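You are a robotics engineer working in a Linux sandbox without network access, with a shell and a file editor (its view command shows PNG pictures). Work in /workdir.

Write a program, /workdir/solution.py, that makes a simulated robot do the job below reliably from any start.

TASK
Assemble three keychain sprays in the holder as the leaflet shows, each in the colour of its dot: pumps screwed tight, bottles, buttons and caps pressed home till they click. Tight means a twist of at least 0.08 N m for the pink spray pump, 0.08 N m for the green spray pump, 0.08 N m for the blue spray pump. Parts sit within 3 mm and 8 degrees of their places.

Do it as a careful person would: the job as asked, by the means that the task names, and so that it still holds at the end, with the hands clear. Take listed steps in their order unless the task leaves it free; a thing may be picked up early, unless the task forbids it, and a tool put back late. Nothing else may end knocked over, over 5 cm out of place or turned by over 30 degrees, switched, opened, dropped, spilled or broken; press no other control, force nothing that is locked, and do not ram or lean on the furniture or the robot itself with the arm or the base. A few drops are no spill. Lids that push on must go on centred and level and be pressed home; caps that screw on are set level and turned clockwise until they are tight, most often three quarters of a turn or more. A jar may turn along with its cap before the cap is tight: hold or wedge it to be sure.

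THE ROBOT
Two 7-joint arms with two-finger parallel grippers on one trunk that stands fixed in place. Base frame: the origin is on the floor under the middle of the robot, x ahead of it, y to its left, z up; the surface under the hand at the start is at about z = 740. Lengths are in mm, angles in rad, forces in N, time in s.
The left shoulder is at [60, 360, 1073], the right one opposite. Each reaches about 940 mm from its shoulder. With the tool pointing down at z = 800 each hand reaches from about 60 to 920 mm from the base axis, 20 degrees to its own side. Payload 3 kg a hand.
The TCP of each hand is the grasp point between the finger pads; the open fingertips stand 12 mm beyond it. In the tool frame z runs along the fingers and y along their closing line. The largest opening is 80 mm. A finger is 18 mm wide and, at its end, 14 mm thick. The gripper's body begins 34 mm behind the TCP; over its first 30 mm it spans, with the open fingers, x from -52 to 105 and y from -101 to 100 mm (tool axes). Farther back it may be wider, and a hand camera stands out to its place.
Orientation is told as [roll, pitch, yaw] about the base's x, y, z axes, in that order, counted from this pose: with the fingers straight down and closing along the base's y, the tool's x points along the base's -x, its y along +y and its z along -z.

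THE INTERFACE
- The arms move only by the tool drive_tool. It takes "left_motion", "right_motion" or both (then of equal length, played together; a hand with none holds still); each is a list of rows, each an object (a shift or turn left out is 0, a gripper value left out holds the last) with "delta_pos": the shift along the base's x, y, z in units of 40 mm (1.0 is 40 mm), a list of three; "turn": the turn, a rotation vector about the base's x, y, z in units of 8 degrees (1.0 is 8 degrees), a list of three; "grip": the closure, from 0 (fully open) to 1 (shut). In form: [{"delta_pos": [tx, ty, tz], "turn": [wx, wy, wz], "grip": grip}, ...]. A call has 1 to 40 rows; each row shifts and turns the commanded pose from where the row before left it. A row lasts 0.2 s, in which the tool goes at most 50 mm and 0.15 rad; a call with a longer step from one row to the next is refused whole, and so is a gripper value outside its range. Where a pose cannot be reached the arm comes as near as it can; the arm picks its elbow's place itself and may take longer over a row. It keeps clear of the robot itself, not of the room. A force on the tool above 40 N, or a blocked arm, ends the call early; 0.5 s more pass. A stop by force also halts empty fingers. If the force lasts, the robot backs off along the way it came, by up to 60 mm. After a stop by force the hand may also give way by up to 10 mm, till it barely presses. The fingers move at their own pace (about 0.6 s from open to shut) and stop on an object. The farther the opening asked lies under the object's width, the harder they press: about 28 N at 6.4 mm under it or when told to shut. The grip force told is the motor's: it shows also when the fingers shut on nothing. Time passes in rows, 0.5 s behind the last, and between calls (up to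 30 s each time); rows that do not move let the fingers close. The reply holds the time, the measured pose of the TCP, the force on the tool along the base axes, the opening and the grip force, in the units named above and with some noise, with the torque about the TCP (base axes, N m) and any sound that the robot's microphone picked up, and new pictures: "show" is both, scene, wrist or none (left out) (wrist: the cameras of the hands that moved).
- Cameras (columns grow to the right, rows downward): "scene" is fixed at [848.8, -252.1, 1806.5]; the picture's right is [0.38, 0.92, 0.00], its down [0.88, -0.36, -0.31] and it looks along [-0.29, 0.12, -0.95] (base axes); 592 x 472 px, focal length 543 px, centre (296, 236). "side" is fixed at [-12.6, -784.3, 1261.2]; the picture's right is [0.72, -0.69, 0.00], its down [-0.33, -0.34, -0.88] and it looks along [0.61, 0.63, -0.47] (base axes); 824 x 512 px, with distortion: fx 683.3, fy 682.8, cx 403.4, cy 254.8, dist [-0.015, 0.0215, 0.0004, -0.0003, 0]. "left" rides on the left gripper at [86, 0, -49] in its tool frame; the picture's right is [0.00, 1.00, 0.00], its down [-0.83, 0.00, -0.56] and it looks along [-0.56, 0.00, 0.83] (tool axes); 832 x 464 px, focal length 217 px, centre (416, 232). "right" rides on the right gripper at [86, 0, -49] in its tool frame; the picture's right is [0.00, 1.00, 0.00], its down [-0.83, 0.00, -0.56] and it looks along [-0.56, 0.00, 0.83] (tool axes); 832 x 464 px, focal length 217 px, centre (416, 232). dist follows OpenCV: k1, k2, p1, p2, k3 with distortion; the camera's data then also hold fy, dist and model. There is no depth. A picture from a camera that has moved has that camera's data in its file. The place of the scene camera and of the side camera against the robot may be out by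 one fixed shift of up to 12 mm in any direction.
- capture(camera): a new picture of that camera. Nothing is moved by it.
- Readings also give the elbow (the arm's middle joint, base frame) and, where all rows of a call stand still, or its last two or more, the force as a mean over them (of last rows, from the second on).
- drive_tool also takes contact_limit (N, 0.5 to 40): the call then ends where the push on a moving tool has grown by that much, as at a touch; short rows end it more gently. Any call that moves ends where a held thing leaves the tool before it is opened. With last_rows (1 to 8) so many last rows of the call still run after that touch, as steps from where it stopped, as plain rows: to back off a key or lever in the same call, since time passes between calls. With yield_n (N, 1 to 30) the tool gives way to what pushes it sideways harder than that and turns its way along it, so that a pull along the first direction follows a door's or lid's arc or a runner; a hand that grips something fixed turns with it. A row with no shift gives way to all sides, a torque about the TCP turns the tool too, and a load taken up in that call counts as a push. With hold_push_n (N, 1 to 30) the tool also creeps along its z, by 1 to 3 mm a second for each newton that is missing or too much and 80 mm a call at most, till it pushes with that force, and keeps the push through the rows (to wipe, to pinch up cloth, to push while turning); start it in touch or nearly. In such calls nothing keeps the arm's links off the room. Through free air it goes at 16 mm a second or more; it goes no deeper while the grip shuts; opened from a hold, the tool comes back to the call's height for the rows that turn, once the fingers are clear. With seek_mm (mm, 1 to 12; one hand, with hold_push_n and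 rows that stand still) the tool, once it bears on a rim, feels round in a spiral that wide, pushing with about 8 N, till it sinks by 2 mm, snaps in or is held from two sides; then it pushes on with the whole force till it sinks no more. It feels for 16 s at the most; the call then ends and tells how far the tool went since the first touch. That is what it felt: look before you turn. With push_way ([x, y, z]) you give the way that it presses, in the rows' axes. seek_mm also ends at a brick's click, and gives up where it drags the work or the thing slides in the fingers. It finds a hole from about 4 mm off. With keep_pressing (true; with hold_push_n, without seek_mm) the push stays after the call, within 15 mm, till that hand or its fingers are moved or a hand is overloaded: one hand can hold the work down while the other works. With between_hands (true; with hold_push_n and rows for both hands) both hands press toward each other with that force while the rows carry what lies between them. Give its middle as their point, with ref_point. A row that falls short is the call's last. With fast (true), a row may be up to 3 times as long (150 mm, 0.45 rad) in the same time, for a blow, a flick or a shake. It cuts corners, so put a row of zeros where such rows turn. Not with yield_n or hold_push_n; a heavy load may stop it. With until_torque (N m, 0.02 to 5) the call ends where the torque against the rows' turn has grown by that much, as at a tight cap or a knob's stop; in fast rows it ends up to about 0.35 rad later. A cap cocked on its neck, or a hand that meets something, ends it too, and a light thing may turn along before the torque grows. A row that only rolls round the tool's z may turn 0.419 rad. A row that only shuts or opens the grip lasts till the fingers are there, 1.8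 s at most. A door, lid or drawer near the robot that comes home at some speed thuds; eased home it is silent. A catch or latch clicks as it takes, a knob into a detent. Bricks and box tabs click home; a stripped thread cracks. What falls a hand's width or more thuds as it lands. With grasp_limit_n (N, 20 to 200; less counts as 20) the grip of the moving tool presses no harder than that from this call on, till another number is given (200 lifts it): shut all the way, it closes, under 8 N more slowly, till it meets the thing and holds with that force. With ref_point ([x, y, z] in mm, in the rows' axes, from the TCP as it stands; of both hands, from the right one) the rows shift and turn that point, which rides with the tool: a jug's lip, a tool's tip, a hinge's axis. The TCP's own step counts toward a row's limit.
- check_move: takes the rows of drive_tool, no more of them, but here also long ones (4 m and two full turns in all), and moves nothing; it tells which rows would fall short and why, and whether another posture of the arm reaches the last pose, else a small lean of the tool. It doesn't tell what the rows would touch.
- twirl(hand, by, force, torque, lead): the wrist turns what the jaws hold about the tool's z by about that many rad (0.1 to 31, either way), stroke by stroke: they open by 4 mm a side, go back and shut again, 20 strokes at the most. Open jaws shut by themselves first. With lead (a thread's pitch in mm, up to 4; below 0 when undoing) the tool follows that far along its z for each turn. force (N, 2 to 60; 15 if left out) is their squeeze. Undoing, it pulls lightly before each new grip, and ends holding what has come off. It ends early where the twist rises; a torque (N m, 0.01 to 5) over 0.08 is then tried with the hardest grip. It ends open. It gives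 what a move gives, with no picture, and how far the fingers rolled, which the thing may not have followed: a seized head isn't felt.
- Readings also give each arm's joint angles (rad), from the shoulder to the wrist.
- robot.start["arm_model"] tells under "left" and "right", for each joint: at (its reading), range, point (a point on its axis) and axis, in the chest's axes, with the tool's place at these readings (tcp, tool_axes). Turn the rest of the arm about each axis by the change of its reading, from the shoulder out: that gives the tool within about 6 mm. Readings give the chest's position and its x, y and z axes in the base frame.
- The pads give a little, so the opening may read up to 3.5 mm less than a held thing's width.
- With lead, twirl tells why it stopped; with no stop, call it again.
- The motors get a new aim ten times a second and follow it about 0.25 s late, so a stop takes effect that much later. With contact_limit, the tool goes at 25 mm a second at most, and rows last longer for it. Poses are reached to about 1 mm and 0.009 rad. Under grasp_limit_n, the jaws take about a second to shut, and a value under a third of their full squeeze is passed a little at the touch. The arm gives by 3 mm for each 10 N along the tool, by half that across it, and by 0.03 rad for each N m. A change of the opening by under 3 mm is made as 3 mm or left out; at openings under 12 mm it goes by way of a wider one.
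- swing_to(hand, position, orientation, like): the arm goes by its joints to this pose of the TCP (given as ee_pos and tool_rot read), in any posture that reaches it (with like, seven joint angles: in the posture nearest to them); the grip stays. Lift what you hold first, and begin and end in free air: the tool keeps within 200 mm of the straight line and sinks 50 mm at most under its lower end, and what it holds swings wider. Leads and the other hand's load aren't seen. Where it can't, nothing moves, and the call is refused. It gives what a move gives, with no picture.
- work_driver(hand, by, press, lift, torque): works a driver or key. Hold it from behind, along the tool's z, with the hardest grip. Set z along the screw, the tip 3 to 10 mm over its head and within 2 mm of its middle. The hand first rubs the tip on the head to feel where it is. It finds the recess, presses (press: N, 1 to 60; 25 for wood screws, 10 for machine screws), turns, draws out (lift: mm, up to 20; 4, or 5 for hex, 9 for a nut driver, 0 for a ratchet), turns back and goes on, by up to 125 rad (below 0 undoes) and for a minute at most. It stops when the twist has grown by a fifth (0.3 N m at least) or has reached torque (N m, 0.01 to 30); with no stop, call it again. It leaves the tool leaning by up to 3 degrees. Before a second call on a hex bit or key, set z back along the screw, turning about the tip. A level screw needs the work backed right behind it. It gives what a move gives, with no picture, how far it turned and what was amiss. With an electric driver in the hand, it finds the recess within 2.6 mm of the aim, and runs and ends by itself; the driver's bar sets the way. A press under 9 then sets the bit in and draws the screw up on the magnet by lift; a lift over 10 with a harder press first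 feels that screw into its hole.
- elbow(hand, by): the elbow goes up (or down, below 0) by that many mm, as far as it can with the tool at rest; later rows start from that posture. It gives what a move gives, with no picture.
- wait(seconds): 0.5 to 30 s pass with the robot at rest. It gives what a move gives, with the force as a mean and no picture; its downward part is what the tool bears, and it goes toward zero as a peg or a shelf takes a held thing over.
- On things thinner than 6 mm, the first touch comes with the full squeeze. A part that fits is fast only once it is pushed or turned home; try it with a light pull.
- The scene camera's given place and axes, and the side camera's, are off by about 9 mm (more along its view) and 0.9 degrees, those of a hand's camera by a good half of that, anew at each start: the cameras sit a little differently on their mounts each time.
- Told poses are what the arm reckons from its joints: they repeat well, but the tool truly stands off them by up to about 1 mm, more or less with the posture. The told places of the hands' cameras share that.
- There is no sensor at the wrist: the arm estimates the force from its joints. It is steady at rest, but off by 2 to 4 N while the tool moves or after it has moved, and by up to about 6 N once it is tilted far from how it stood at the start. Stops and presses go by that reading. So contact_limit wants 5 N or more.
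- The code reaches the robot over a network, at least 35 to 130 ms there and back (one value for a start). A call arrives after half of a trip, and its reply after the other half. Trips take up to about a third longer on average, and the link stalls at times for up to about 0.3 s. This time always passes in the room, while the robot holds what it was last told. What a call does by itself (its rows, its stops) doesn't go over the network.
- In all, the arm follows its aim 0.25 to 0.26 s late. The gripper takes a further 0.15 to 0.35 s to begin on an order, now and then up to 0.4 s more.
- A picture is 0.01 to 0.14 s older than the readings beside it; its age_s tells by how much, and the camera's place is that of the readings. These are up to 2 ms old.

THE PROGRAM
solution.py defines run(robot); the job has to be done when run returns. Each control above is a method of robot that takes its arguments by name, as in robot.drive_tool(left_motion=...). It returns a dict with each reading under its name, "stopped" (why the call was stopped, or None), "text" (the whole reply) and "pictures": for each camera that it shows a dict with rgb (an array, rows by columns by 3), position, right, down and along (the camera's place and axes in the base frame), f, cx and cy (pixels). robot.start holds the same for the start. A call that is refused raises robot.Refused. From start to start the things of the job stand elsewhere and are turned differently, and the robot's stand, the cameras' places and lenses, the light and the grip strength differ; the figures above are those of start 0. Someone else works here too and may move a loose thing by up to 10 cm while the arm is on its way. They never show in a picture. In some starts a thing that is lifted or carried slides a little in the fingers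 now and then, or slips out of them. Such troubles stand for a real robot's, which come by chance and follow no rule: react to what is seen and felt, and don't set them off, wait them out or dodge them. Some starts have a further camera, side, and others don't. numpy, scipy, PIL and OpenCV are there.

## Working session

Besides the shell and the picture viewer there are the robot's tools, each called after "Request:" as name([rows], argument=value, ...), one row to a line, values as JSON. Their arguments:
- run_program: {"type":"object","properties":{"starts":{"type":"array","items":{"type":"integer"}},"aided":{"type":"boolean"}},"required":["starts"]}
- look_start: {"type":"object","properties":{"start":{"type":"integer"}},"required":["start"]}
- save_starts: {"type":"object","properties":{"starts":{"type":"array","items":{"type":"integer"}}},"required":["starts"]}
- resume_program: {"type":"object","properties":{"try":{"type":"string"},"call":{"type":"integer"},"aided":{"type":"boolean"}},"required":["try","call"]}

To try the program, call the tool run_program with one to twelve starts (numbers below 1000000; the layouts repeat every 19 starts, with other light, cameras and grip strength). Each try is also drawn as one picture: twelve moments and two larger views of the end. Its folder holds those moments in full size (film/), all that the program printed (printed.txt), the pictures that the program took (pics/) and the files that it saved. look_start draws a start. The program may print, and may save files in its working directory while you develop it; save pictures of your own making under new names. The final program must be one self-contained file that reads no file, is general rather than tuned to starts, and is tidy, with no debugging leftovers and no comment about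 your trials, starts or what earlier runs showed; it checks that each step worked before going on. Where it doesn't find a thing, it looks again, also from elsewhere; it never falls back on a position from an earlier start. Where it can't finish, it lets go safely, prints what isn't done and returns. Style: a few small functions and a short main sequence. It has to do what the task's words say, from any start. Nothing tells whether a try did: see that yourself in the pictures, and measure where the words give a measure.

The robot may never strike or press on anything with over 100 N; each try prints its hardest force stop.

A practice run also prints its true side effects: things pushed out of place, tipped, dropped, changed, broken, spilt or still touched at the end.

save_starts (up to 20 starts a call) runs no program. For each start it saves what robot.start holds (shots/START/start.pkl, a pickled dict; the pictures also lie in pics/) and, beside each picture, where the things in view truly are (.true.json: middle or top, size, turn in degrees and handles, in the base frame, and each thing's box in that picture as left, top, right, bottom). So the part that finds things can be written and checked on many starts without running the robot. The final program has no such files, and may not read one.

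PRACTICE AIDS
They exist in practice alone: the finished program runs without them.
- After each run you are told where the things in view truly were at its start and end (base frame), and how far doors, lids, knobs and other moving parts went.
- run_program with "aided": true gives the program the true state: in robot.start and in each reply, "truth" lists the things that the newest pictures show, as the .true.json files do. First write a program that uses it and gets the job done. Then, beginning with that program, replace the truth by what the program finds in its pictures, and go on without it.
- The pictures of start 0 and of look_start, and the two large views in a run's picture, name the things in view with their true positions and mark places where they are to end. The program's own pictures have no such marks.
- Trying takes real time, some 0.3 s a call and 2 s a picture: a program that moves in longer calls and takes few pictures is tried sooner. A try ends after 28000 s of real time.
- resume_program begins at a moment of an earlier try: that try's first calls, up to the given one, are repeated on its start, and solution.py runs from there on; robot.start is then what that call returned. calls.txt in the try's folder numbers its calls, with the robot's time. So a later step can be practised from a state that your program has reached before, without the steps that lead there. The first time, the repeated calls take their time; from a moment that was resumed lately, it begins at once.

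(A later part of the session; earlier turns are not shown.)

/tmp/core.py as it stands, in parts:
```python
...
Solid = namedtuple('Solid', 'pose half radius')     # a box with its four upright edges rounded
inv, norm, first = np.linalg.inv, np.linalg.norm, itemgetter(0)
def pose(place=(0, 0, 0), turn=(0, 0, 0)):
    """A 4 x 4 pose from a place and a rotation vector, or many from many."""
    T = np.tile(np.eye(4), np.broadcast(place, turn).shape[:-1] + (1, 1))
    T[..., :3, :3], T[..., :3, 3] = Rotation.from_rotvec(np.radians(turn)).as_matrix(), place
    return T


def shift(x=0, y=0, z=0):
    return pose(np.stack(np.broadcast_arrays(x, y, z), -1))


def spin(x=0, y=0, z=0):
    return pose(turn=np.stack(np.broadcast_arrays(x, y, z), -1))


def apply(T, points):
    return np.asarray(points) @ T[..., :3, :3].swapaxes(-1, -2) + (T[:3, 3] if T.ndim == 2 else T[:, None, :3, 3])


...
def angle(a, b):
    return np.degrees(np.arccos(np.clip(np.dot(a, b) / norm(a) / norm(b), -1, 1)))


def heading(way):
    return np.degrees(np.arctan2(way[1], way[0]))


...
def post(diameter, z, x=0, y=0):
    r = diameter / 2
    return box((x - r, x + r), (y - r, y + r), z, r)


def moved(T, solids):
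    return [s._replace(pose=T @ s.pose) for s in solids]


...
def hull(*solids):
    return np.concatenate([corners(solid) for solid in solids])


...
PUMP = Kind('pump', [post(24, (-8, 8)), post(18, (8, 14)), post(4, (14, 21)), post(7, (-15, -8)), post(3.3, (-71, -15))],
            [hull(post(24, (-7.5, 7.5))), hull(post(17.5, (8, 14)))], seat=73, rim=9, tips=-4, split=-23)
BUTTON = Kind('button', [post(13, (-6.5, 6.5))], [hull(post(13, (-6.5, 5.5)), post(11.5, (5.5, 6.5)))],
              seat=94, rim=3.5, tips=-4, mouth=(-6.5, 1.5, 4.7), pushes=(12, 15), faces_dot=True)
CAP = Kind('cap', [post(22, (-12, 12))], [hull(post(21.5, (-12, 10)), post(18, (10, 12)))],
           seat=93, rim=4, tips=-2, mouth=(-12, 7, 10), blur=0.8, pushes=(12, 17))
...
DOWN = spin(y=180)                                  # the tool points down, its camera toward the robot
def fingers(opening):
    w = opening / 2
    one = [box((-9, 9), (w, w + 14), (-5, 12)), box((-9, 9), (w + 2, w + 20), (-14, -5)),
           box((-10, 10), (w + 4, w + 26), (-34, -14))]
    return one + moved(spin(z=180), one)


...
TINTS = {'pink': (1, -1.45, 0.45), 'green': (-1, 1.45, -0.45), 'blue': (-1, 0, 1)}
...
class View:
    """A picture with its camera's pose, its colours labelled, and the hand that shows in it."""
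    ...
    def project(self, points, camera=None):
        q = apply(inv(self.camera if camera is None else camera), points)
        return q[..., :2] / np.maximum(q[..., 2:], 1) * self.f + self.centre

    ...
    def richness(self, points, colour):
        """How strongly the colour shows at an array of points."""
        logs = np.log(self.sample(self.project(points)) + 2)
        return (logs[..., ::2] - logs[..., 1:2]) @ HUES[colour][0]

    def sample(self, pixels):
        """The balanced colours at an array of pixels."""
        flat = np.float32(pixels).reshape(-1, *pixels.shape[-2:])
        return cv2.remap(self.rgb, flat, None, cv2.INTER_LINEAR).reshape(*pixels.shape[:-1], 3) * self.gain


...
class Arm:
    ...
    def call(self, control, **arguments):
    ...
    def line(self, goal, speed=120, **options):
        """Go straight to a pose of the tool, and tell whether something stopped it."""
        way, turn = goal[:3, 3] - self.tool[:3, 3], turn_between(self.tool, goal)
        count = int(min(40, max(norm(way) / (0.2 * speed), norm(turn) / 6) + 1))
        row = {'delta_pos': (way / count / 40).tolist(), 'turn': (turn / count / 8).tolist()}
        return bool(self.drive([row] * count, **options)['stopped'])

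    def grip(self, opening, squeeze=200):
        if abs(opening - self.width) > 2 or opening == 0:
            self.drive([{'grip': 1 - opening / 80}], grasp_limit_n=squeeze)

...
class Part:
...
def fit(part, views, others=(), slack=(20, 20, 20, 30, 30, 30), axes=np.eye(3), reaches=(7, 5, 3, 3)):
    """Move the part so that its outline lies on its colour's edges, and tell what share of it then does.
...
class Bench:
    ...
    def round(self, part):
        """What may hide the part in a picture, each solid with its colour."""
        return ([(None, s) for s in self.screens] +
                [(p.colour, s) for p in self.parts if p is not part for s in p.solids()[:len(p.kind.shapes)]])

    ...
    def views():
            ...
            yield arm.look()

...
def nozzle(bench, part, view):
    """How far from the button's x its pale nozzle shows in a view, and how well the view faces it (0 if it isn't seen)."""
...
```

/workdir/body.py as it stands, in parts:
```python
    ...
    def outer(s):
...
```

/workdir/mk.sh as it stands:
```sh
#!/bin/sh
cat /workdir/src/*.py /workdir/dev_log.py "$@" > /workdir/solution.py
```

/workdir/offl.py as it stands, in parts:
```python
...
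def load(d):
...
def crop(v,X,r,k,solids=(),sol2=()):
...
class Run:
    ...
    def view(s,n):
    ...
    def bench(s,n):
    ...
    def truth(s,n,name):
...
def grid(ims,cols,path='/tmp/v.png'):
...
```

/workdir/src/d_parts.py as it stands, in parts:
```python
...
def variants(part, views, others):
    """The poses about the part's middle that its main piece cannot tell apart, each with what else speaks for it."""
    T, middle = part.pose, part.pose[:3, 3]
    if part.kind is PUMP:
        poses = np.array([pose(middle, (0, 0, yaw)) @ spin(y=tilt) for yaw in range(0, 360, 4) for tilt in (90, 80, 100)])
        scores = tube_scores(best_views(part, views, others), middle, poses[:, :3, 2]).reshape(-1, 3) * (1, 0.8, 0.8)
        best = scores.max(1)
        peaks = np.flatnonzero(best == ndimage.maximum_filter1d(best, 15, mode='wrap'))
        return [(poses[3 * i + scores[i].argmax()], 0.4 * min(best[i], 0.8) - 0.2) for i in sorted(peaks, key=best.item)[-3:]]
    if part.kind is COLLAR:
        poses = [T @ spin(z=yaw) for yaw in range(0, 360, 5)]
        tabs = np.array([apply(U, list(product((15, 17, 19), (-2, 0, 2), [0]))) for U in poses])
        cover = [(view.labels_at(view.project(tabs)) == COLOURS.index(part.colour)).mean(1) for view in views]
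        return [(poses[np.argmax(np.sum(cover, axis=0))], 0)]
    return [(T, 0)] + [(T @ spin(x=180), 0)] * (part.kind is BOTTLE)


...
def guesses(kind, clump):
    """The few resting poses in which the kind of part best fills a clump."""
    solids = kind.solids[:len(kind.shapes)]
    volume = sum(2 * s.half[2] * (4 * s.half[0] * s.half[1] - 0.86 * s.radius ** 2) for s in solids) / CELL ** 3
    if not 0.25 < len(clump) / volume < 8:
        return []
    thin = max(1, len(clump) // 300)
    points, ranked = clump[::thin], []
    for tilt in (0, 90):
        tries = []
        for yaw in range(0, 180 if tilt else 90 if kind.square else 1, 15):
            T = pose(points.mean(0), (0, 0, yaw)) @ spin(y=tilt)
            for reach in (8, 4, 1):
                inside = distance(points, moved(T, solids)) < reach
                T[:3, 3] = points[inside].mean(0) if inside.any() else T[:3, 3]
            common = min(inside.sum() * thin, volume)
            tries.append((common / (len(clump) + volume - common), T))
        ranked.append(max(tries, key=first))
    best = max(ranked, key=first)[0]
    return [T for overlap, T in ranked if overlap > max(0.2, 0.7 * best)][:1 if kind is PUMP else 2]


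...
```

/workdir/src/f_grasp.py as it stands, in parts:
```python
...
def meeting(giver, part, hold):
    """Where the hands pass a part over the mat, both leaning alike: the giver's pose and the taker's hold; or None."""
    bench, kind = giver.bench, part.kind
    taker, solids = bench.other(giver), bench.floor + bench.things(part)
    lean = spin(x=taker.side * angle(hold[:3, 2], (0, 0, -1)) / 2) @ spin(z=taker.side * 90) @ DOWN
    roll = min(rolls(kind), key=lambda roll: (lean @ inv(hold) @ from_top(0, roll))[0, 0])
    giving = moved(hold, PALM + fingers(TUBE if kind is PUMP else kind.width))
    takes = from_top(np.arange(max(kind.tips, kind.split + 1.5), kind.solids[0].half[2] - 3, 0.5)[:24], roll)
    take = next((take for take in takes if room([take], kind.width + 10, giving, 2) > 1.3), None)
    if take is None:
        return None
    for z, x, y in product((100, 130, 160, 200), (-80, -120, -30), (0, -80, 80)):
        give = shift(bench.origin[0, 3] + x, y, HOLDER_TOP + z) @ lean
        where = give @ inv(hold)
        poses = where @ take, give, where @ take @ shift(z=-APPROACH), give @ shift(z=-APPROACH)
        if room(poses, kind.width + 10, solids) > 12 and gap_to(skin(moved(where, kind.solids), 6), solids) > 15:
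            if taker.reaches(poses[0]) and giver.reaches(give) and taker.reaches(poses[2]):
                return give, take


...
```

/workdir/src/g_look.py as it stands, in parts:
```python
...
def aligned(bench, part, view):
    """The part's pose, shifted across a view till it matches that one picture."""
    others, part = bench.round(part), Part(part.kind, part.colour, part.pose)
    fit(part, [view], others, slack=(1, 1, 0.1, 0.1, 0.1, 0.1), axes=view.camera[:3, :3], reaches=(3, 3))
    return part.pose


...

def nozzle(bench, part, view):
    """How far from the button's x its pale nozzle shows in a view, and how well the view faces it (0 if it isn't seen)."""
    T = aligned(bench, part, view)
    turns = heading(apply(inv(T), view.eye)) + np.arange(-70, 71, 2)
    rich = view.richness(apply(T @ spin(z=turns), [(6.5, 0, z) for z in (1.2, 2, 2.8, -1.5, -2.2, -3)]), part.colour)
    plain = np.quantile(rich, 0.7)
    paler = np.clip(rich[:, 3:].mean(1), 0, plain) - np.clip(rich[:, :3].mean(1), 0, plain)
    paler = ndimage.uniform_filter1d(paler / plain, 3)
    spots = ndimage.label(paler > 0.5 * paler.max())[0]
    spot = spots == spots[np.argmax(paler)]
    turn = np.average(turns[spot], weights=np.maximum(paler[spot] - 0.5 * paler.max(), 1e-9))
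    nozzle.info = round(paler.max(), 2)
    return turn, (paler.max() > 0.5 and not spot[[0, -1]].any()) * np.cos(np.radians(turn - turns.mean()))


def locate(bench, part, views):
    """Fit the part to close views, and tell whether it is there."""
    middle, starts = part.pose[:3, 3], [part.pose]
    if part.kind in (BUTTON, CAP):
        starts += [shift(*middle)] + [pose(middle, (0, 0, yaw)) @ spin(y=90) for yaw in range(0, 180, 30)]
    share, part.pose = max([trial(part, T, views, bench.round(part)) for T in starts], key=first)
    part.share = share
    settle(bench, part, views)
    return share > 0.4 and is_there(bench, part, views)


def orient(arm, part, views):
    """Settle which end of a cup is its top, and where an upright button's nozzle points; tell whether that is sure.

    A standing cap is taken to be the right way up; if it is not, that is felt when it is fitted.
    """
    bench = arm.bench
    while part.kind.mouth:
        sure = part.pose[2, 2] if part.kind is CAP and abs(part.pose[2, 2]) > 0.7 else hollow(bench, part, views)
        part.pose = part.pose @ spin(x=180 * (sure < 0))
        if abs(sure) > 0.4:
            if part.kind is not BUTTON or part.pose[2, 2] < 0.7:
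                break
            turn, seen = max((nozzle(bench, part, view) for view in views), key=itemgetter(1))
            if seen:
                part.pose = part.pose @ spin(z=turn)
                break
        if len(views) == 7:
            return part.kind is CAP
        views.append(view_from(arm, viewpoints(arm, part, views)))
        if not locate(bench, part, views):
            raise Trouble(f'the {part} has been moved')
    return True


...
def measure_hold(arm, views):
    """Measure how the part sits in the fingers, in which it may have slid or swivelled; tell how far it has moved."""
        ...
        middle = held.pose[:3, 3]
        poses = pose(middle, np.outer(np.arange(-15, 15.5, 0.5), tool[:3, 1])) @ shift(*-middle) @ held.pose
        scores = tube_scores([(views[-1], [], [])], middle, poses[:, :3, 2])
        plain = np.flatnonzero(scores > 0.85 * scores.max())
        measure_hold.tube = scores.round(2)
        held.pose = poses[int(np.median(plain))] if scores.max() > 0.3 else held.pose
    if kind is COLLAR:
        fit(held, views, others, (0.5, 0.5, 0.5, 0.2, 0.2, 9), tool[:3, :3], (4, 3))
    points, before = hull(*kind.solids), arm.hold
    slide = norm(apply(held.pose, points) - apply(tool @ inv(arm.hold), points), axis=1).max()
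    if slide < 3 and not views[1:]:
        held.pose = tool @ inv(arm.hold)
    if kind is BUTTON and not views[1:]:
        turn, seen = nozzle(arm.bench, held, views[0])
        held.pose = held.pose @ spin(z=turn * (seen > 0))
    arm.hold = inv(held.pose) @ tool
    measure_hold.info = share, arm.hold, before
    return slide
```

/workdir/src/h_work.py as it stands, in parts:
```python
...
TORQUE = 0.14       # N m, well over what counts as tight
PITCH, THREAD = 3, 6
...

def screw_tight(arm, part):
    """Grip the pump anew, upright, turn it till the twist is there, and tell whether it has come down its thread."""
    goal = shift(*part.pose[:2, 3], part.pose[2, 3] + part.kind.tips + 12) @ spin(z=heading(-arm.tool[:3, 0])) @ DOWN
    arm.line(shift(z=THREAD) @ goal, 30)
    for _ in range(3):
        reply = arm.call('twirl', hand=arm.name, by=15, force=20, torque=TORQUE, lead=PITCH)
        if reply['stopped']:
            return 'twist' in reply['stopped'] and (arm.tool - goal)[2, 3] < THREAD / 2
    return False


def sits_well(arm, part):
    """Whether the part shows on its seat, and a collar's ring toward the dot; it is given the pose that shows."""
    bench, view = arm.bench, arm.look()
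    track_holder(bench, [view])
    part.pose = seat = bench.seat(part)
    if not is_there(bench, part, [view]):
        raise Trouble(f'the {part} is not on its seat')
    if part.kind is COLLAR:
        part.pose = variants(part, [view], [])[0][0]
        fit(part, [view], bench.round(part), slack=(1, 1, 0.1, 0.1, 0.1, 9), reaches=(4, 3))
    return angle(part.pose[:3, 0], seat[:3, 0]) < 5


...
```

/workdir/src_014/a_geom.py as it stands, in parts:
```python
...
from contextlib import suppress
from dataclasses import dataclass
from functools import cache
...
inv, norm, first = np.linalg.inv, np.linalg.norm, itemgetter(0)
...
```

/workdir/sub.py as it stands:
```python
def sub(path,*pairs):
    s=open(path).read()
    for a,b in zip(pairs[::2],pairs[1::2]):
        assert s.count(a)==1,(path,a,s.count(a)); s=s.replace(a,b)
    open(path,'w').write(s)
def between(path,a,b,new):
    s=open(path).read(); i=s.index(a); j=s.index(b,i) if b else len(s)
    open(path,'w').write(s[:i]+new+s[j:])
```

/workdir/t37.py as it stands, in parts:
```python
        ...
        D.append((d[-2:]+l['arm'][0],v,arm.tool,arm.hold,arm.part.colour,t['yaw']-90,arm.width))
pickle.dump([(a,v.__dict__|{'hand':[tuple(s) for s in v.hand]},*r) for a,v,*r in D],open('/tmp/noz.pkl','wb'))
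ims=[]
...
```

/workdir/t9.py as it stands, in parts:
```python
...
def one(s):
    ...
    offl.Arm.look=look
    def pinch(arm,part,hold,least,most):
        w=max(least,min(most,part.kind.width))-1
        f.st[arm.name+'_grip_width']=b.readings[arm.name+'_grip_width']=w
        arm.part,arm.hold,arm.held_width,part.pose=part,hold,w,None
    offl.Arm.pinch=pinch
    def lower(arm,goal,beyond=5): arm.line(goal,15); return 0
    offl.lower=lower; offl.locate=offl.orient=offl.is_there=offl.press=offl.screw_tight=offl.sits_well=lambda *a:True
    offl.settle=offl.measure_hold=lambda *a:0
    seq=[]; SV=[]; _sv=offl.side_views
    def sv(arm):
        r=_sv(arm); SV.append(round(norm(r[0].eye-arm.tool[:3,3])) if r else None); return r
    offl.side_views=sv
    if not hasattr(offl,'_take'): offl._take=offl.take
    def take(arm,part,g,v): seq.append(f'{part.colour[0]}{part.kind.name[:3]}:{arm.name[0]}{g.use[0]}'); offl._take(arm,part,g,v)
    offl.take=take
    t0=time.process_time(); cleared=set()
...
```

View /tmp/v.png

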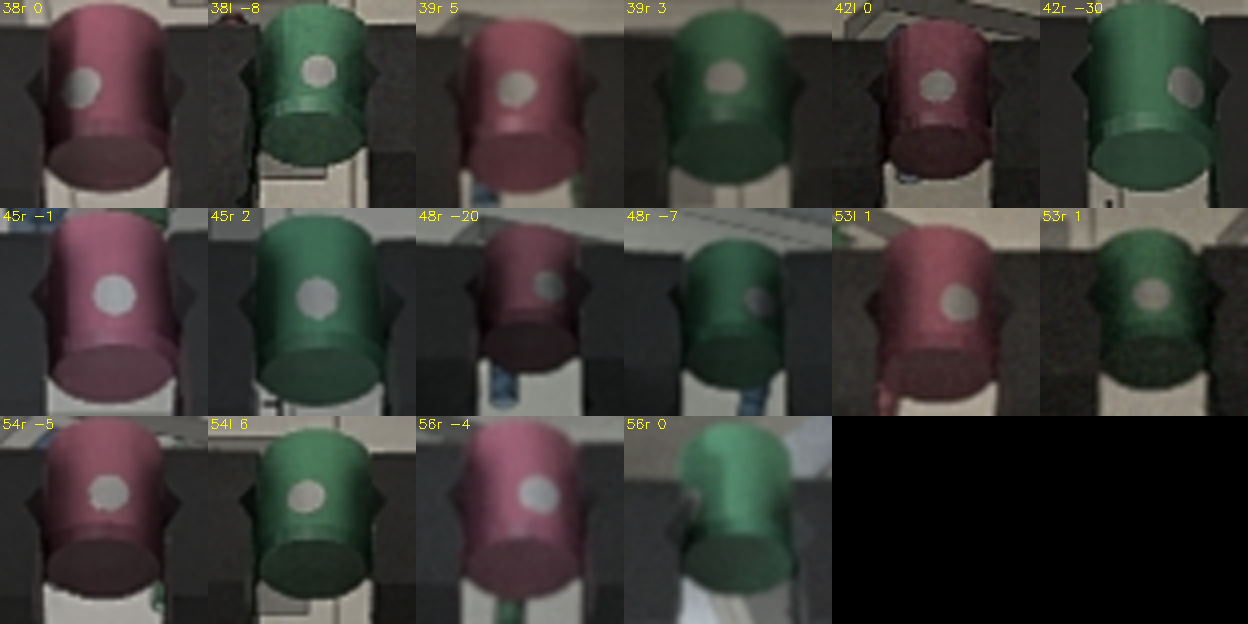

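```bash
cd /workdir && export OMP_NUM_THREADS=1 OPENBLAS_NUM_THREADS=1; cat > t38.py <<'EOF'
from offl import *
import offl
D=pickle.load(open('/tmp/noz.pkl','rb'))
class B: round=lambda s,p:[]
al=offl.aligned; E=[]
for a,vd,tool,hold,c,yaw,w in D:
    v=View.__new__(View); v.__dict__=vd; v.hand=[Solid(*s) for s in v.hand]
    p=Part(BUTTON,c,tool@inv(hold)); e=[]
    A=al(B(),p,v); dy=(inv(tool)@A)[1,3]
    for T in (A,p.pose,shift(*-tool[:3,1]*dy)@A):
        offl.aligned=lambda *x:T
        turn,seen=offl.nozzle(B(),p,v); e.append((heading((T@spin(z=turn))[:3,0])-yaw+180)%360-180)
    # edges by chroma share, level with the nozzle
    def edges(z):
        ys=np.arange(-9,9.01,.1); P=apply(shift(*A[:3,3]),np.outer(ys,tool[:3,1])[None]+np.array(z)[:,None,None]*[0,0,1])
        r=v.richness(P,c).mean(0); return r
    E.append(e); print(a,c[0],np.round(e,1),'dy',round(dy,2),'hold y',round(inv(hold)[1,3],2),w)
print(np.std(E,0),np.abs(E).max(0))
EOF
python3 t38.py
```

```text
38r p [3.4 3.5 4.1] dy -0.05 hold y -0.0 11.8
38l g [  4.7 -58.4   4.5] dy 0.11 hold y -0.0 12.1
39r p [-1.6  0.3  0.3] dy -0.19 hold y -0.0 12.2
39r g [-0.6  0.1  0.6] dy -0.11 hold y -0.0 12.2
42l p [1.8 2.6 2.3] dy -0.05 hold y -0.0 12.1
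42r g [-5.9 -1.3 -3.4] dy -0.22 hold y 0.0 11.8
45r p [-1.6 -1.7 -1.8] dy 0.02 hold y -0.0 12.3
45r g [-1.   0.2  0.4] dy -0.14 hold y -0.0 12.3
48r p [-3.  84.7 -1.7] dy -0.16 hold y -0.0 12.0
48r g [-0.  -4.5 -4.6] dy 0.42 hold y -0.0 12.0
53l p [-4.3 -1.1 -1.1] dy -0.3 hold y 0.0 12.0
53r g [-4.3 -1.9 -1. ] dy -0.32 hold y -0.0 12.2
54r p [1.8 3.  2.5] dy -0.08 hold y -0.0 11.9
54l g [-0.7  0.3  0.2] dy -0.09 hold y -0.0 12.2
56r p [1.4 2.5 1.9] dy -0.05 hold y 0.0 11.8
56r g [-5.4 -7.6 -4.9] dy -0.02 hold y -0.0 11.5
[ 3.   25.84  2.73] [ 5.92 84.7   4.94]
```

```bash
cd /workdir && export OMP_NUM_THREADS=1 OPENBLAS_NUM_THREADS=1; cat > t38.py <<'EOF'
from offl import *
import offl
D=pickle.load(open('/tmp/noz.pkl','rb'))
class B: round=lambda s,p:[]
al=offl.aligned; E=[]; ims=[]
def noz(view,T,colour,r=6.5,g=1):
    turns = heading(apply(inv(T), view.eye)) + np.arange(-70, 71, 2)
    zs=np.arange(-2,5.1,.5)
    P=apply(T @ spin(z=turns), [(r, 0, z) for z in zs]); S=view.sample(view.project(P))**g
    tint=S@TINTS[colour]; grey=S.mean(-1)
    white=grey-tint*np.median(grey/np.maximum(tint,1))
    white=white/ndimage.uniform_filter(white,5).max()
    lab=ndimage.label(white>.35)[0]; spot=lab==lab.flat[np.argmax(ndimage.uniform_filter(white,5))]
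    w=np.clip((white-.35)/.3,0,1)*spot
    return w.sum(1)@turns/w.sum(),w.sum(0)@zs/w.sum(),white
for a,vd,tool,hold,c,yaw,w in D:
    v=View.__new__(View); v.__dict__=vd; v.hand=[Solid(*s) for s in v.hand]
    p=Part(BUTTON,c,tool@inv(hold)); e=[]
    A=al(B(),p,v); dy=(inv(tool)@A)[1,3]; Z=shift(*-tool[:3,1]*dy)@A
    for T,r,g in ((A,6.5,1),(Z,6.5,1),(Z,7,1),(Z,6.5,2.2),(A,6.5,2.2)):
        turn,z,W=noz(v,T,c,r,g); e.append((heading((T@spin(z=turn))[:3,0])-yaw+180)%360-180)
    ims.append(cv2.resize(np.uint8(np.clip(W.T*200,0,255)),None,fx=4,fy=8)[...,None].repeat(3,2))
    E.append(e); print(a,c[0],np.round(e,1),'z',round(z,1),'off',round((yaw-heading(v.eye-A[:3,3])+180)%360-180))
print(np.std(E,0),np.abs(E).max(0)); grid(ims,4)
EOF
python3 t38.py
```

```text
38r p [-0.4  0.1 -1.5 -2.2 -2.7] z 2.4 off 20
38l g [4.  3.  3.1 3.1 4.2] z 0.2 off -4
39r p [-2.  -0.2 -0.7 -0.9 -2.6] z 2.5 off 6
39r g [-0.9  0.2 -0.2 -0.2 -1.4] z 2.3 off 4
42l p [2.1 2.6 2.3 2.4 2. ] z 2.5 off 1
42r g [-3.1 -0.3  2.9  2.6  0.2] z 2.4 off -33
45r p [-1.5 -1.6 -1.2 -1.6 -1.4] z 2.5 off -4
45r g [-1.2  0.   0.1 -0.2 -1.4] z 2.5 off -1
48r p [-8.5 -6.8 -4.7 -3.4 -4.9] z 0.2 off -18
48r g [4.5 0.2 2.4 4.1 8.3] z 2.4 off -26
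53l p [-1.7  1.3  2.9  3.   0.1] z 2.5 off -20
53r g [-4.4 -1.5 -0.9 -1.6 -4.6] z 2.3 off -5
54r p [1.9 2.6 2.7 2.7 2. ] z 1.8 off -5
54l g [-1.  -0.1 -0.8 -0.4 -1.3] z 2.5 off 8
56r p [2.5 3.  4.1 4.1 3.6] z 2.1 off -16
56r g [5.3 5.4 4.6 0.3 0.2] z 0.8 off 48
[3.44 2.61 2.45 2.33 3.3 ] [8.46 6.77 4.68 4.13 8.26]
```

```bash
cd /workdir && export OMP_NUM_THREADS=1 OPENBLAS_NUM_THREADS=1; python3 - <<'EOF'
from sub import *
P='src/g_look.py'
between(P,"def nozzle(","def locate(",'''def nozzle(view, T, colour):
    """How far from its x the pale nozzle of a button shows in a view, and how well the view faces it (0 if not at all)."""
    turns = heading(apply(inv(T), view.eye)) + np.arange(-70, 71, 2)
    rich = view.richness(apply(T @ spin(z=turns), [(6.7, 0, z) for z in np.arange(-5, 3.5, 0.75)]), colour)
    rich = ndimage.uniform_filter(np.clip(rich / np.quantile(rich, 0.7), 0, 1), 3)
    paler = rich[:, 1:-6] - rich[:, 6:-1]
    paler = paler[:, np.argmax(np.maximum(paler - 0.5 * paler.max(), 0).sum(0))]
    spots = ndimage.label(paler > 0.5 * paler.max())[0]
    spot = spots == spots[np.argmax(paler)]
    turn = np.average(turns[spot], weights=np.clip(paler[spot] / paler.max() - 0.5, 1e-9, 0.25))
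    nozzle.info = round(paler.max(), 2)
    return turn, (paler.max() > 0.5 and not spot[[0, -1]].any()) * np.cos(np.radians(turn - turns.mean()))


''')
sub(P,"(nozzle(bench, part, view) for view in views)","(nozzle(view, aligned(bench, part, view), part.colour) for view in views)",
"""        turn, seen = nozzle(arm.bench, held, views[0])
""","""        T = aligned(arm.bench, held, views[0])
        turn, seen = nozzle(views[0], shift(*tool[:3, 1] * (tool[:3, 1] @ (tool - T)[:3, 3])) @ T, held.colour)
""")
EOF
cat > t38.py <<'EOF'
from offl import *
import offl
D=pickle.load(open('/tmp/noz.pkl','rb'))
class B: round=lambda s,p:[]
E=[]
for a,vd,tool,hold,c,yaw,w in D:
    v=View.__new__(View); v.__dict__=vd; v.hand=[Solid(*s) for s in v.hand]
    p=Part(BUTTON,c,tool@inv(hold)); T=aligned(B(),p,v); T=shift(*tool[:3, 1] * (tool[:3, 1] @ (tool - T)[:3, 3])) @ T
    turn,seen=nozzle(v,T,c); e=(heading((T@spin(z=turn))[:3,0])-yaw+180)%360-180
    E.append(e); print(f'{a}{c[0]} {e:.1f} {nozzle.info} {seen:.1f}',end=' | ')
print(np.std(E,0),np.abs(E).max(0))
# views from outside the hand
O=[]
for d in sorted(glob.glob('runs/01[45]*')):
    R=Run(d)
    for n,l in R.L.items():
        if 'button' not in l['part'] or 'pick' not in l['tags'] or 'take' in l['tags']: continue
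        nx=next((m for m in sorted(R.L) if m>n and 'take' in R.L[m]['tags']),None); t=R.truth(n,l['part'])
        if nx is None or R.L[nx]['part']!=l['part'] or t is None or t['tilt']>5: continue
        b=R.bench(nx); p=b.P[l['part']]; v=R.view(n); p.pose=shift(*p.pose[:3,3])@spin(z=t['yaw']-90); T=aligned(b,p,v)
        turn,seen=nozzle(v,T,p.colour); O.append((abs(heading(v.eye-T[:3,3])-t['yaw']+90+180)%360-180 if 0 else abs((heading(v.eye-T[:3,3])-t['yaw']+90+180)%360-180),nozzle.info,seen>0,(turn+180)%360-180))
print(' | '.join(f'{a:.0f} {i:.2f}'+(f' e{e:.0f}' if s else '') for a,i,s,e in sorted(O)))
EOF
python3 t38.py
```

```text
38rp 2.9 0.99 0.9 | 38lg 2.7 0.96 1.0 | 39rp -0.1 0.95 1.0 | 39rg 0.3 0.97 1.0 | 42lp 2.6 0.98 1.0 | 42rg -0.8 0.98 0.8 | 45rp -1.4 0.98 1.0 | 45rg 0.4 0.99 1.0 | 48rp -8.9 0.95 0.9 | 48rg -3.6 0.96 0.9 | 53lp -0.0 0.96 0.9 | 53rg -1.1 0.94 1.0 | 54rp 2.3 0.98 1.0 | 54lg -0.2 0.98 1.0 | 56rp 2.6 0.95 1.0 | 56rg -6.0 0.86 0.7 | 3.1883623890656305 8.900771280567483
0 0.93 e2 | 3 0.81 e3 | 5 0.91 e2 | 6 0.87 e-2 | 7 0.80 e2 | 17 0.90 e-2 | 18 0.68 e-1 | 22 0.42 | 25 0.86 e-1 | 32 0.88 e-2 | 32 0.87 e-2 | 38 0.87 e-45 | 43 0.68 e-5 | 44 0.74 e0 | 47 0.62 e-5 | 50 0.67 e5 | 51 0.76 e8 | 54 0.60 e7 | 54 0.50 e2 | 55 0.21 | 57 0.59 e-4 | 63 0.42 | 63 0.35 | 64 0.28 | 65 0.29 | 65 0.33 | 67 0.25 | 67 0.49 | 68 0.36 | 70 0.30 | 75 0.19 | 76 0.18 | 76 0.09 | 77 0.06 | 81 0.08 | 82 0.06 | 83 0.05 | 83 0.08 | 93 0.06 | 94 0.04 | 94 0.02 | 96 0.11 | 100 0.10 | 103 0.08 | 118 0.03 | 124 0.03 | 134 0.04 | 136 0.04 | 138 0.03 | 140 0.08 | 143 0.02 | 147 0.05 | 150 0.06 | 153 0.02 | 154 0.04 | 157 0.04 | 162 0.02 | 163 0.06 | 163 0.07 | 163 0.06 | 168 0.08 | 169 0.08 | 175 0.06 | 176 0.05
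```

```bash
cd /workdir && export OMP_NUM_THREADS=1 OPENBLAS_NUM_THREADS=1; cat > t39.py <<'EOF'
from offl import *
D=pickle.load(open('/tmp/noz.pkl','rb')); ims=[]
class B: round=lambda s,p:[]
for i in (8,9,1,15):
    a,vd,tool,hold,c,yaw,w=D[i]
    v=View.__new__(View); v.__dict__=vd; v.hand=[Solid(*s) for s in v.hand]
    v.rgb=np.uint8(np.clip(v.rgb*(2. if i in(8,9) else 1.3),0,255))
    p=Part(BUTTON,c,tool@inv(hold)); T=shift(*p.pose[:3,3])@spin(z=yaw)
    ims.append(crop(v,T[:3,3],25,8,moved(T,BUTTON.solids)+moved(T@shift(6.5,0,2.4)@spin(y=90),[post(4,(0,.1))]),moved(tool,fingers(w)[::3])))
    print(a,inv(hold)[:3,3],v.f)
grid(ims,4)
EOF
python3 t39.py
```

```text
48r [ 0.31 -0.    6.94] 216.9
48r [-0.57 -0.    8.14] 216.9
38l [ 0.09 -0.    6.69] 216.9
56r [-0.25 -0.   11.46] 216.9
```

View /tmp/v.png

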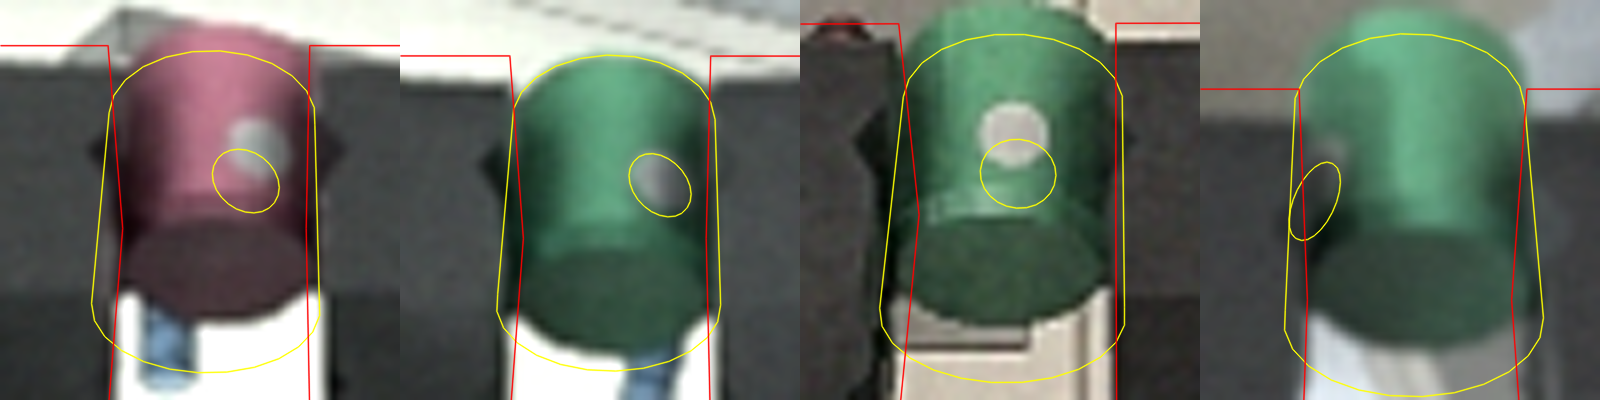

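```bash
cd /workdir && export OMP_NUM_THREADS=1 OPENBLAS_NUM_THREADS=1; cat > t38.py <<'EOF'
from offl import *
import offl
D=pickle.load(open('/tmp/noz.pkl','rb'))
class B: round=lambda s,p:[]
E=[]
for a,vd,tool,hold,c,yaw,w in D:
    v=View.__new__(View); v.__dict__=vd; v.hand=[Solid(*s) for s in v.hand]
    ray = apply(inv(tool), v.eye) - inv(hold)[:3, 3]
    axes = (tool @ spin(y=np.degrees(np.arctan2(ray[0], ray[2]))))[:3, :3]
    p=Part(BUTTON,c,tool@inv(hold)); fit(p,[v],[],(4,.8,.6,.2,2,.2),axes,(9,7,5,3,3)); A=aligned(B(),p,v); e=[]
    v2=View.__new__(View); v2.__dict__=dict(vd,hand=[]); A2=aligned(B(),p,v2)
    for T,k in ((p.pose,0),(A,0),(A,.5),(A,1),(A2,0),(A2,.5)):
        T=shift(*k*tool[:3, 1] * (tool[:3, 1] @ (tool - T)[:3, 3])) @ T
        turn,seen=nozzle(v,T,c); e.append((heading((T@spin(z=turn))[:3,0])-yaw+180)%360-180)
    E.append(e); print(a,c[0],np.round(e,1),nozzle.info)
print(np.std(E,0),np.abs(E).max(0))
EOF
python3 t38.py
```

```text
38r p [3.1 3.  3.  3.1 1.3 2. ] 0.99
38l g [ 0.1 -0.8  0.7  2.4 -3.2 -0.4] 0.97
39r p [-1.8 -2.2 -1.2 -0.1 -2.2 -1.1] 0.96
39r g [-1.4 -2.1 -0.8  0.5 -1.7 -0.6] 0.99
42l p [ 0.6 -0.3  1.2  2.7  0.1  1.4] 0.98
42r g [-3.6 -4.2 -2.9 -1.6 -1.3 -1.3] 0.97
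45r p [-1.4 -1.3 -1.5 -1.6 -0.4 -1. ] 0.98
45r g [-0.9 -1.2 -0.5  0.2  0.8  0.5] 0.99
48r p [-9.5 -9.3 -9.1 -9.  -6.2 -7.5] 0.96
48r g [ 0.2  1.9 -0.7 -3.7 -2.7 -3.3] 0.96
53l p [-2.7 -3.7 -1.8  0.  -1.3 -0.5] 0.96
53r g [-2.  -3.1 -2.2 -1.4  2.3  0.4] 0.95
54r p [1.5 1.6 1.9 2.3 0.7 1.6] 0.98
54l g [-0.9 -1.4 -0.6  0.  -1.6 -0.6] 0.98
56r p [-2.4 -4.6 -1.3  2.2 -0.4  0.9] 0.97
56r g [-3.1 -2.5 -3.9 -5.5 -3.3 -4.5] 0.86
[2.68 2.83 2.66 3.15 2.04 2.37] [9.53 9.28 9.14 8.98 6.25 7.55]
```

```bash
cd /workdir && export OMP_NUM_THREADS=1 OPENBLAS_NUM_THREADS=1; python3 - <<'EOF'
from sub import *
P='src/g_look.py'
between(P,"    points, before = hull(*kind.solids), arm.hold","    measure_hold.info",'''    points, before, turn = hull(*kind.solids), arm.hold, 0
    slide = norm(apply(held.pose, points) - apply(tool @ inv(arm.hold), points), axis=1).max()
    if kind is BUTTON and not views[1:]:
        turn, seen = nozzle(views[0], aligned(arm.bench, held, views[0]), held.colour)
        turn *= seen > 0
    arm.hold = spin(z=-turn) @ (inv(held.pose) @ tool if slide > 3 or views[1:] else arm.hold)
''')
sub(P,"""    others, part = bench.round(part), Part(part.kind, part.colour, part.pose)
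""","""    others, part, view = bench.round(part), Part(part.kind, part.colour, part.pose), copy(view)
    view.hand = []
""")
sub('src/a_geom.py',"from dataclasses","from copy import copy\nfrom dataclasses")
sub('t9.py',"offl.settle=offl.measure_hold=lambda *a:0","""offl.settle=offl.measure_hold=offl.track_holder=lambda *a:0
    def press(arm,c,p): b.clicks+=bool(p); return True
    offl.press=press; _po=offl.put_on; flipped=set()
    def put_on(arm):
        r=_po(arm)
        if arm.part.kind is CAP and str(arm.part) not in flipped:
            flipped.add(str(arm.part)); arm.line(shift(z=60)@arm.tool); b.clicks-=1; return False
        return r
    offl.put_on=put_on""")
EOF
cat t5.py | head -30; time python3 t9.py 19 20 21 22 23 24
```

```text
from offl import *
from t1 import dirof
from multiprocessing import Pool
def scene(s):
    b,V,T,H=calibrated(dirof(s)); F=dict(pickle.load(open(f'/tmp/found{s}.pkl','rb')))
    for p in b.parts: p.pose=F[str(p)]
    for p in b.parts:
        if p.kind in (BUMPER,BUTTON,CAP) and p.pose[2,2]<-.5: p.pose=p.pose@spin(x=180)
        settle(b,p,V)
    for a in b.arms: a.park()
    return b
def square_plan(b,p): return choose(b,p,square_options(b,p))
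def loose_plan(b,p): return choose(b,p,loose_options(b,p))
def desc(p,pl):
    if pl is None: return 'NONE'
    arm,g=pl; tool=p.pose@g.reach; d=inv(g.hold)@g.reach
    return f'{arm.name[0]} {g.use} {g.cost:.1f} tt{angle(tool[:3,2],(0,0,-1)):.0f} sk{turn_between(np.eye(4),d)[2]:.0f} off{norm(d[:3,3]):.0f} o{g.opening:.0f} gap{room([tool],g.opening,arm.bench.things(p)):.0f}'
def one(s):
    b=scene(s); out=[]; t00=time.process_time(); P0={p:p.pose for p in b.parts}; easy=0
    for p in b.parts:
        for q in b.parts: q.pose=b.seat(q) if KINDS.index(q.kind)<KINDS.index(p.kind) or (q.kind is p.kind and q is not p) else P0[q]
        if square_plan(b,p): continue
        for q in b.parts: q.pose=P0[q]
        t0=time.process_time(); pl=loose_plan(b,p); dt=time.process_time()-t0
        if pl and pl[1].cost<3.3: easy+=1; continue
        out.append(f'   {p} {apply(inv(b.holder),p.pose[:3,3]).round()} t{angle(p.pose[:3,2],(0,0,1)):.0f}: {desc(p,pl)} {dt:.0f}s')
    return '\n'.join([f'--- layout {s%19} cpu {time.process_time()-t00:.0f} easy moves {easy}']+out)
if __name__=='__main__':
    S=[int(a) for a in sys.argv[1:]] or range(19,38)
    with Pool(2) as P:
--- L0 cpu 36 sim 1069 picks 24 gpum:lm bpum:rm gbut:rm bbut:rm gbot:lm
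   line IK fails right blue pump [-0.06  1.1   0.04  1.09  0.07  1.05 -2.6 ] take take line drive call drive_tool
   forearms [257. 271. 283. 287. 288. 293. 296. 296. 296. 296.] side [270, 270, 270, 269, 269, 269]
--- L1 cpu 28 sim 942 picks 21 bbot:lm pbut:rm bbut:rm
   forearms [251. 269. 270. 275. 285. 288. 288. 288. 288. 288.] side [269, 269, 269, 270, 269, 270]
--- L2 cpu 25 sim 961 picks 21 pbot:rm bbot:lm gpum:rm
   forearms [272. 286. 289. 292. 295. 295. 295. 295. 295. 297.] side [269, 269, 269, 270, 270, 270]
--- L3 cpu 27 sim 935 picks 21 pbot:lm gpum:lm bpum:rm
   forearms [204. 255. 267. 275. 275. 288. 288. 288. 288. 295.] side [270, 270, 270, 269, 269, 270]
--- L4 cpu 30 sim 1021 picks 22 pbum:lm bbum:lm bbot:lm bpum:lm
   forearms [214. 244. 245. 255. 270. 270. 276. 283. 283. 283.] side [268, 300, 268, 270, 270, 270]
--- L5 cpu 26 sim 902 picks 19 gpum:rm
   forearms [248. 258. 264. 283. 283. 284. 284. 284. 295. 299.] side [269, 269, 269, 270, 270, 270]/tmp/core.py:579: UserWarning: Gimbal lock detected. Setting third angle to zero since it is not possible to uniquely determine all angles.
  return self.follow(route, goal)
/tmp/core.py:481: UserWarning: Gimbal lock detected. Setting third angle to zero since it is not possible to uniquely determine all angles.
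  return self.call('drive_tool', **{f'{self.name}_motion': rows}, **options)
/tmp/core.py:579: UserWarning: Gimbal lock detected. Setting third angle to zero since it is not possible to uniquely determine all angles.
  return self.follow(route, goal)
/tmp/core.py:481: UserWarning: Gimbal lock detected. Setting third angle to zero since it is not possible to uniquely determine all angles.
  return self.call('drive_tool', **{f'{self.name}_motion': rows}, **options)
/tmp/core.py:579: UserWarning: Gimbal lock detected. Setting third angle to zero since it is not possible to uniquely determine all angles.
  return self.follow(route, goal)
/tmp/core.py:481: UserWarning: Gimbal lock detected. Setting third angle to zero since it is not possible to uniquely determine all angles.
  return self.call('drive_tool', **{f'{self.name}_motion': rows}, **options)
/tmp/core.py:579: UserWarning: Gimbal lock detected. Setting third angle to zero since it is not possible to uniquely determine all angles.
  return self.follow(route, goal)
/tmp/core.py:481: UserWarning: Gimbal lock detected. Setting third angle to zero since it is not possible to uniquely determine all angles.
  return self.call('drive_tool', **{f'{self.name}_motion': rows}, **options)
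/tmp/core.py:579: UserWarning: Gimbal lock detected. Setting third angle to zero since it is not possible to uniquely determine all angles.
  return self.follow(route, goal)
/tmp/core.py:481: UserWarning: Gimbal lock detected. Setting third angle to zero since it is not possible to uniquely determine all angles.
  return self.call('drive_tool', **{f'{self.name}_motion': rows}, **options)
/tmp/core.py:579: UserWarning: Gimbal lock detected. Setting third angle to zero since it is not possible to uniquely determine all angles.
  return self.follow(route, goal)
/tmp/core.py:481: UserWarning: Gimbal lock detected. Setting third angle to zero since it is not possible to uniquely determine all angles.
  return self.call('drive_tool', **{f'{self.name}_motion': rows}, **options)

real	1m33.218s
user	2m53.534s
sys	0m6.172s
```

```bash
cd /workdir && export OMP_NUM_THREADS=1 OPENBLAS_NUM_THREADS=1; python3 - <<'EOF'
from sub import *
sub('src/f_grasp.py',"taker.side * angle(hold[:3, 2], (0, 0, -1)) / 2)","taker.side * min(angle(hold[:3, 2], (0, 0, -1)) / 2, 86))")
sub('src/d_parts.py',"    if part.kind is PUMP:\n        poses","    if part.kind is PUMP and T[2, 2] < 0.9:\n        poses",
"    for tilt in (0, 90):","    for tilt in (90,) if kind is PUMP else (0, 90):",
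"if overlap > max(0.2, 0.7 * best)][:1 if kind is PUMP else 2]","if overlap > max(0.2, 0.7 * best)]")
between('src/h_work.py',"def screw_tight(","def sits_well(",'''def screw_tight(arm, part):
    """Grip the pump anew, upright, and turn it till it is tight and down its thread; if it won't go, undo it again."""
    goal = shift(*part.pose[:2, 3], part.pose[2, 3] + part.kind.tips + 12) @ spin(z=heading(-arm.tool[:3, 0])) @ DOWN
    arm.line(shift(z=THREAD) @ goal, 30)
    for _ in range(3):
        if stopped := arm.call('twirl', hand=arm.name, by=15, force=20, torque=TORQUE, lead=PITCH)['stopped']:
            break
    if 'twist' in (stopped or '') and (arm.tool - goal)[2, 3] < THREAD / 2:
        return True
    arm.call('twirl', hand=arm.name, by=-16, force=30, lead=-PITCH)
    arm.grip(part.kind.width + 12)
    return False


''')
open('t_flip.py','w').write('''
_hollow=hollow
def hollow(bench,part,views):
    r=_hollow(bench,part,views)
    return -r if part.kind is CAP and part.colour=='pink' else r
hollow.raw=[]
''')
EOF
python3 t1.py | grep -v '^---'; python3 t9.py 25 26 27 28 2>&1 | cut -c1-200; grep -h screw_tight runs/014*/events.txt | head -3; python3 - <<'EOF'
from offl import *
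C=load('runs/014_start39')
for n,kw,r in C:
    if n=='twirl': print(kw); print(r['text'][:900]); break
EOF
```

```text
blue bumper   sh 0.48 riv 0.00 flip 0.40 err [ 0.2  1.7 -1.2] tilt 13/0
pink collar   sh 0.59 riv 0.00 flip 0.35 err [19.5  8.4 -2.3] tilt 4/0
pink collar   sh 0.57 riv 0.00 flip 0.00 err [17.4 10.6 -2. ] tilt 4/0
--- L6 cpu 23 sim 957 picks 21 gbot:rm ppum:rm bcap:rm
   forearms [258. 261. 272. 286. 292. 296. 296. 296. 296. 296.] side [269, 269, 269, 270, 270, 270]
--- L7 cpu 24 sim 942 picks 20 ppum:rm bpum:rm
   forearms [251. 267. 270. 270. 286. 288. 288. 288. 288. 288.] side [270, 270, 270, 270, 270, 270]
--- L8 cpu 22 sim 898 picks 20 bbum:rm gpum:rm
   forearms [257. 271. 284. 286. 293. 295. 295. 296. 300. 303.] side [268, 268, 268, 269, 269, 269]
--- L9 cpu 26 sim 957 picks 21 gbot:lm ppum:rm gpum:rm
   forearms [267. 267. 275. 287. 287. 288. 288. 288. 291. 292.] side [269, 268, 268, 270, 270, 270]
 501    809 screw_tight True z 1.0 
 556    941 screw_tight True z 2.0 
 607   1066 screw_tight True z 1.6 
{'hand': 'left', 'by': 15, 'force': 20, 'torque': 0.14, 'lead': 3}
time_s: 763.0
left_ee_pos: [590.4, 36.2, 848.0]
left_tool_rot: [0.014, 0.003, -2.457]
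left_contact_force: [-0.5, -0.7, 1.1]
left_mean force: [-0.41, -0.61, 1.06]
left_ft_torque: [0.07, -0.03, 0.07]
left_grip_width: 37.4
left_gripper_force: 0.0
left_joint angles: [0.07, 0.592, 0.497, 1.941, -0.424, 0.7, -1.635]
left_elbow: [293.0, 303.8, 1295.0]
right_ee_pos: [399.7, -564.9, 1040.3]
right_tool_rot: [0.003, 0.002, -0.002]
right_contact_force: [-0.5, 1.5, -1.1]
right_mean force: [-0.45, 1.41, -1.16]
right_ft_torque: [-0.21, -0.05, -0.09]
right_grip_width: 80.0
right_gripper_force: 0.1
right_joint angles: [-0.565, -0.424, 0.021, 2.59, 0.014, 0.977, -0.552]
right_elbow: [15.1, -329.0, 1394.9]
chest position: [-0.0, 0.1, 1073.0]
chest axes: [[1.0, 0.0, 0.0], [0.0, 1.0, 0.0], [0.0, 0.0, 1.0]]
fingers rolled: 12.497
strokes: 6
stopped: the twist at the wrist rose to the torque asked for
```

```bash
cd /workdir && python3 - <<'EOF'
from offl import *
for d in sorted(glob.glob('runs/01[34]*')):
    C=load(d); o=[]
    for i,(n,kw,r) in enumerate(C):
        if n=='twirl':
            h=kw['hand']; o.append(f"{r.get('fingers rolled')} dz {r[h+'_ee_pos'][2]-C[i-1][2][h+'_ee_pos'][2]:.1f} {'T' if r['stopped'] and 'twist' in r['stopped'] else r['stopped']}")
    if o: print(d[-2:],' | '.join(o))
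EOF
```

```text
38 12.514 dz -5.1 T | 12.514 dz -3.6 T | 12.497 dz -4.5 T
39 12.497 dz -5.3 T | 12.514 dz -5.3 T | 12.619 dz -4.7 T
42 12.444 dz -4.2 T | 12.357 dz -3.8 T | 13.247 dz -5.9 T
45 12.514 dz -3.1 T | 12.514 dz -3.5 T | 12.619 dz -4.3 T
48 12.636 dz -3.3 T | 12.444 dz -5.3 T | 12.723 dz -5.1 T
53 12.27 dz -5.0 T | 12.444 dz -4.1 T | 12.444 dz -4.9 T
54 12.339 dz -4.5 T | 12.619 dz -4.5 T | 12.619 dz -5.2 T
56 12.514 dz -5.1 T | 12.514 dz -4.3 T | 12.514 dz -4.5 T
```

```bash
cd /workdir && python3 - <<'EOF'
from sub import *
between('src/h_work.py',"    for _ in range(3):\n        if stopped","def sits_well(",'''    reply = arm.call('twirl', hand=arm.name, by=31, force=20, torque=TORQUE, lead=PITCH)
    if 'twist' in (reply['stopped'] or '') and reply['fingers rolled'] > 1.6 * np.pi * THREAD / PITCH:
        return True
    arm.call('twirl', hand=arm.name, by=-16, force=30, lead=-PITCH)
    arm.grip(part.kind.width + 12)
    return False


''')
EOF
./mk.sh t_full.py t_flip.py && python3 -c "import ast;ast.parse(open('solution.py').read())"
```

```text
(no output)
```

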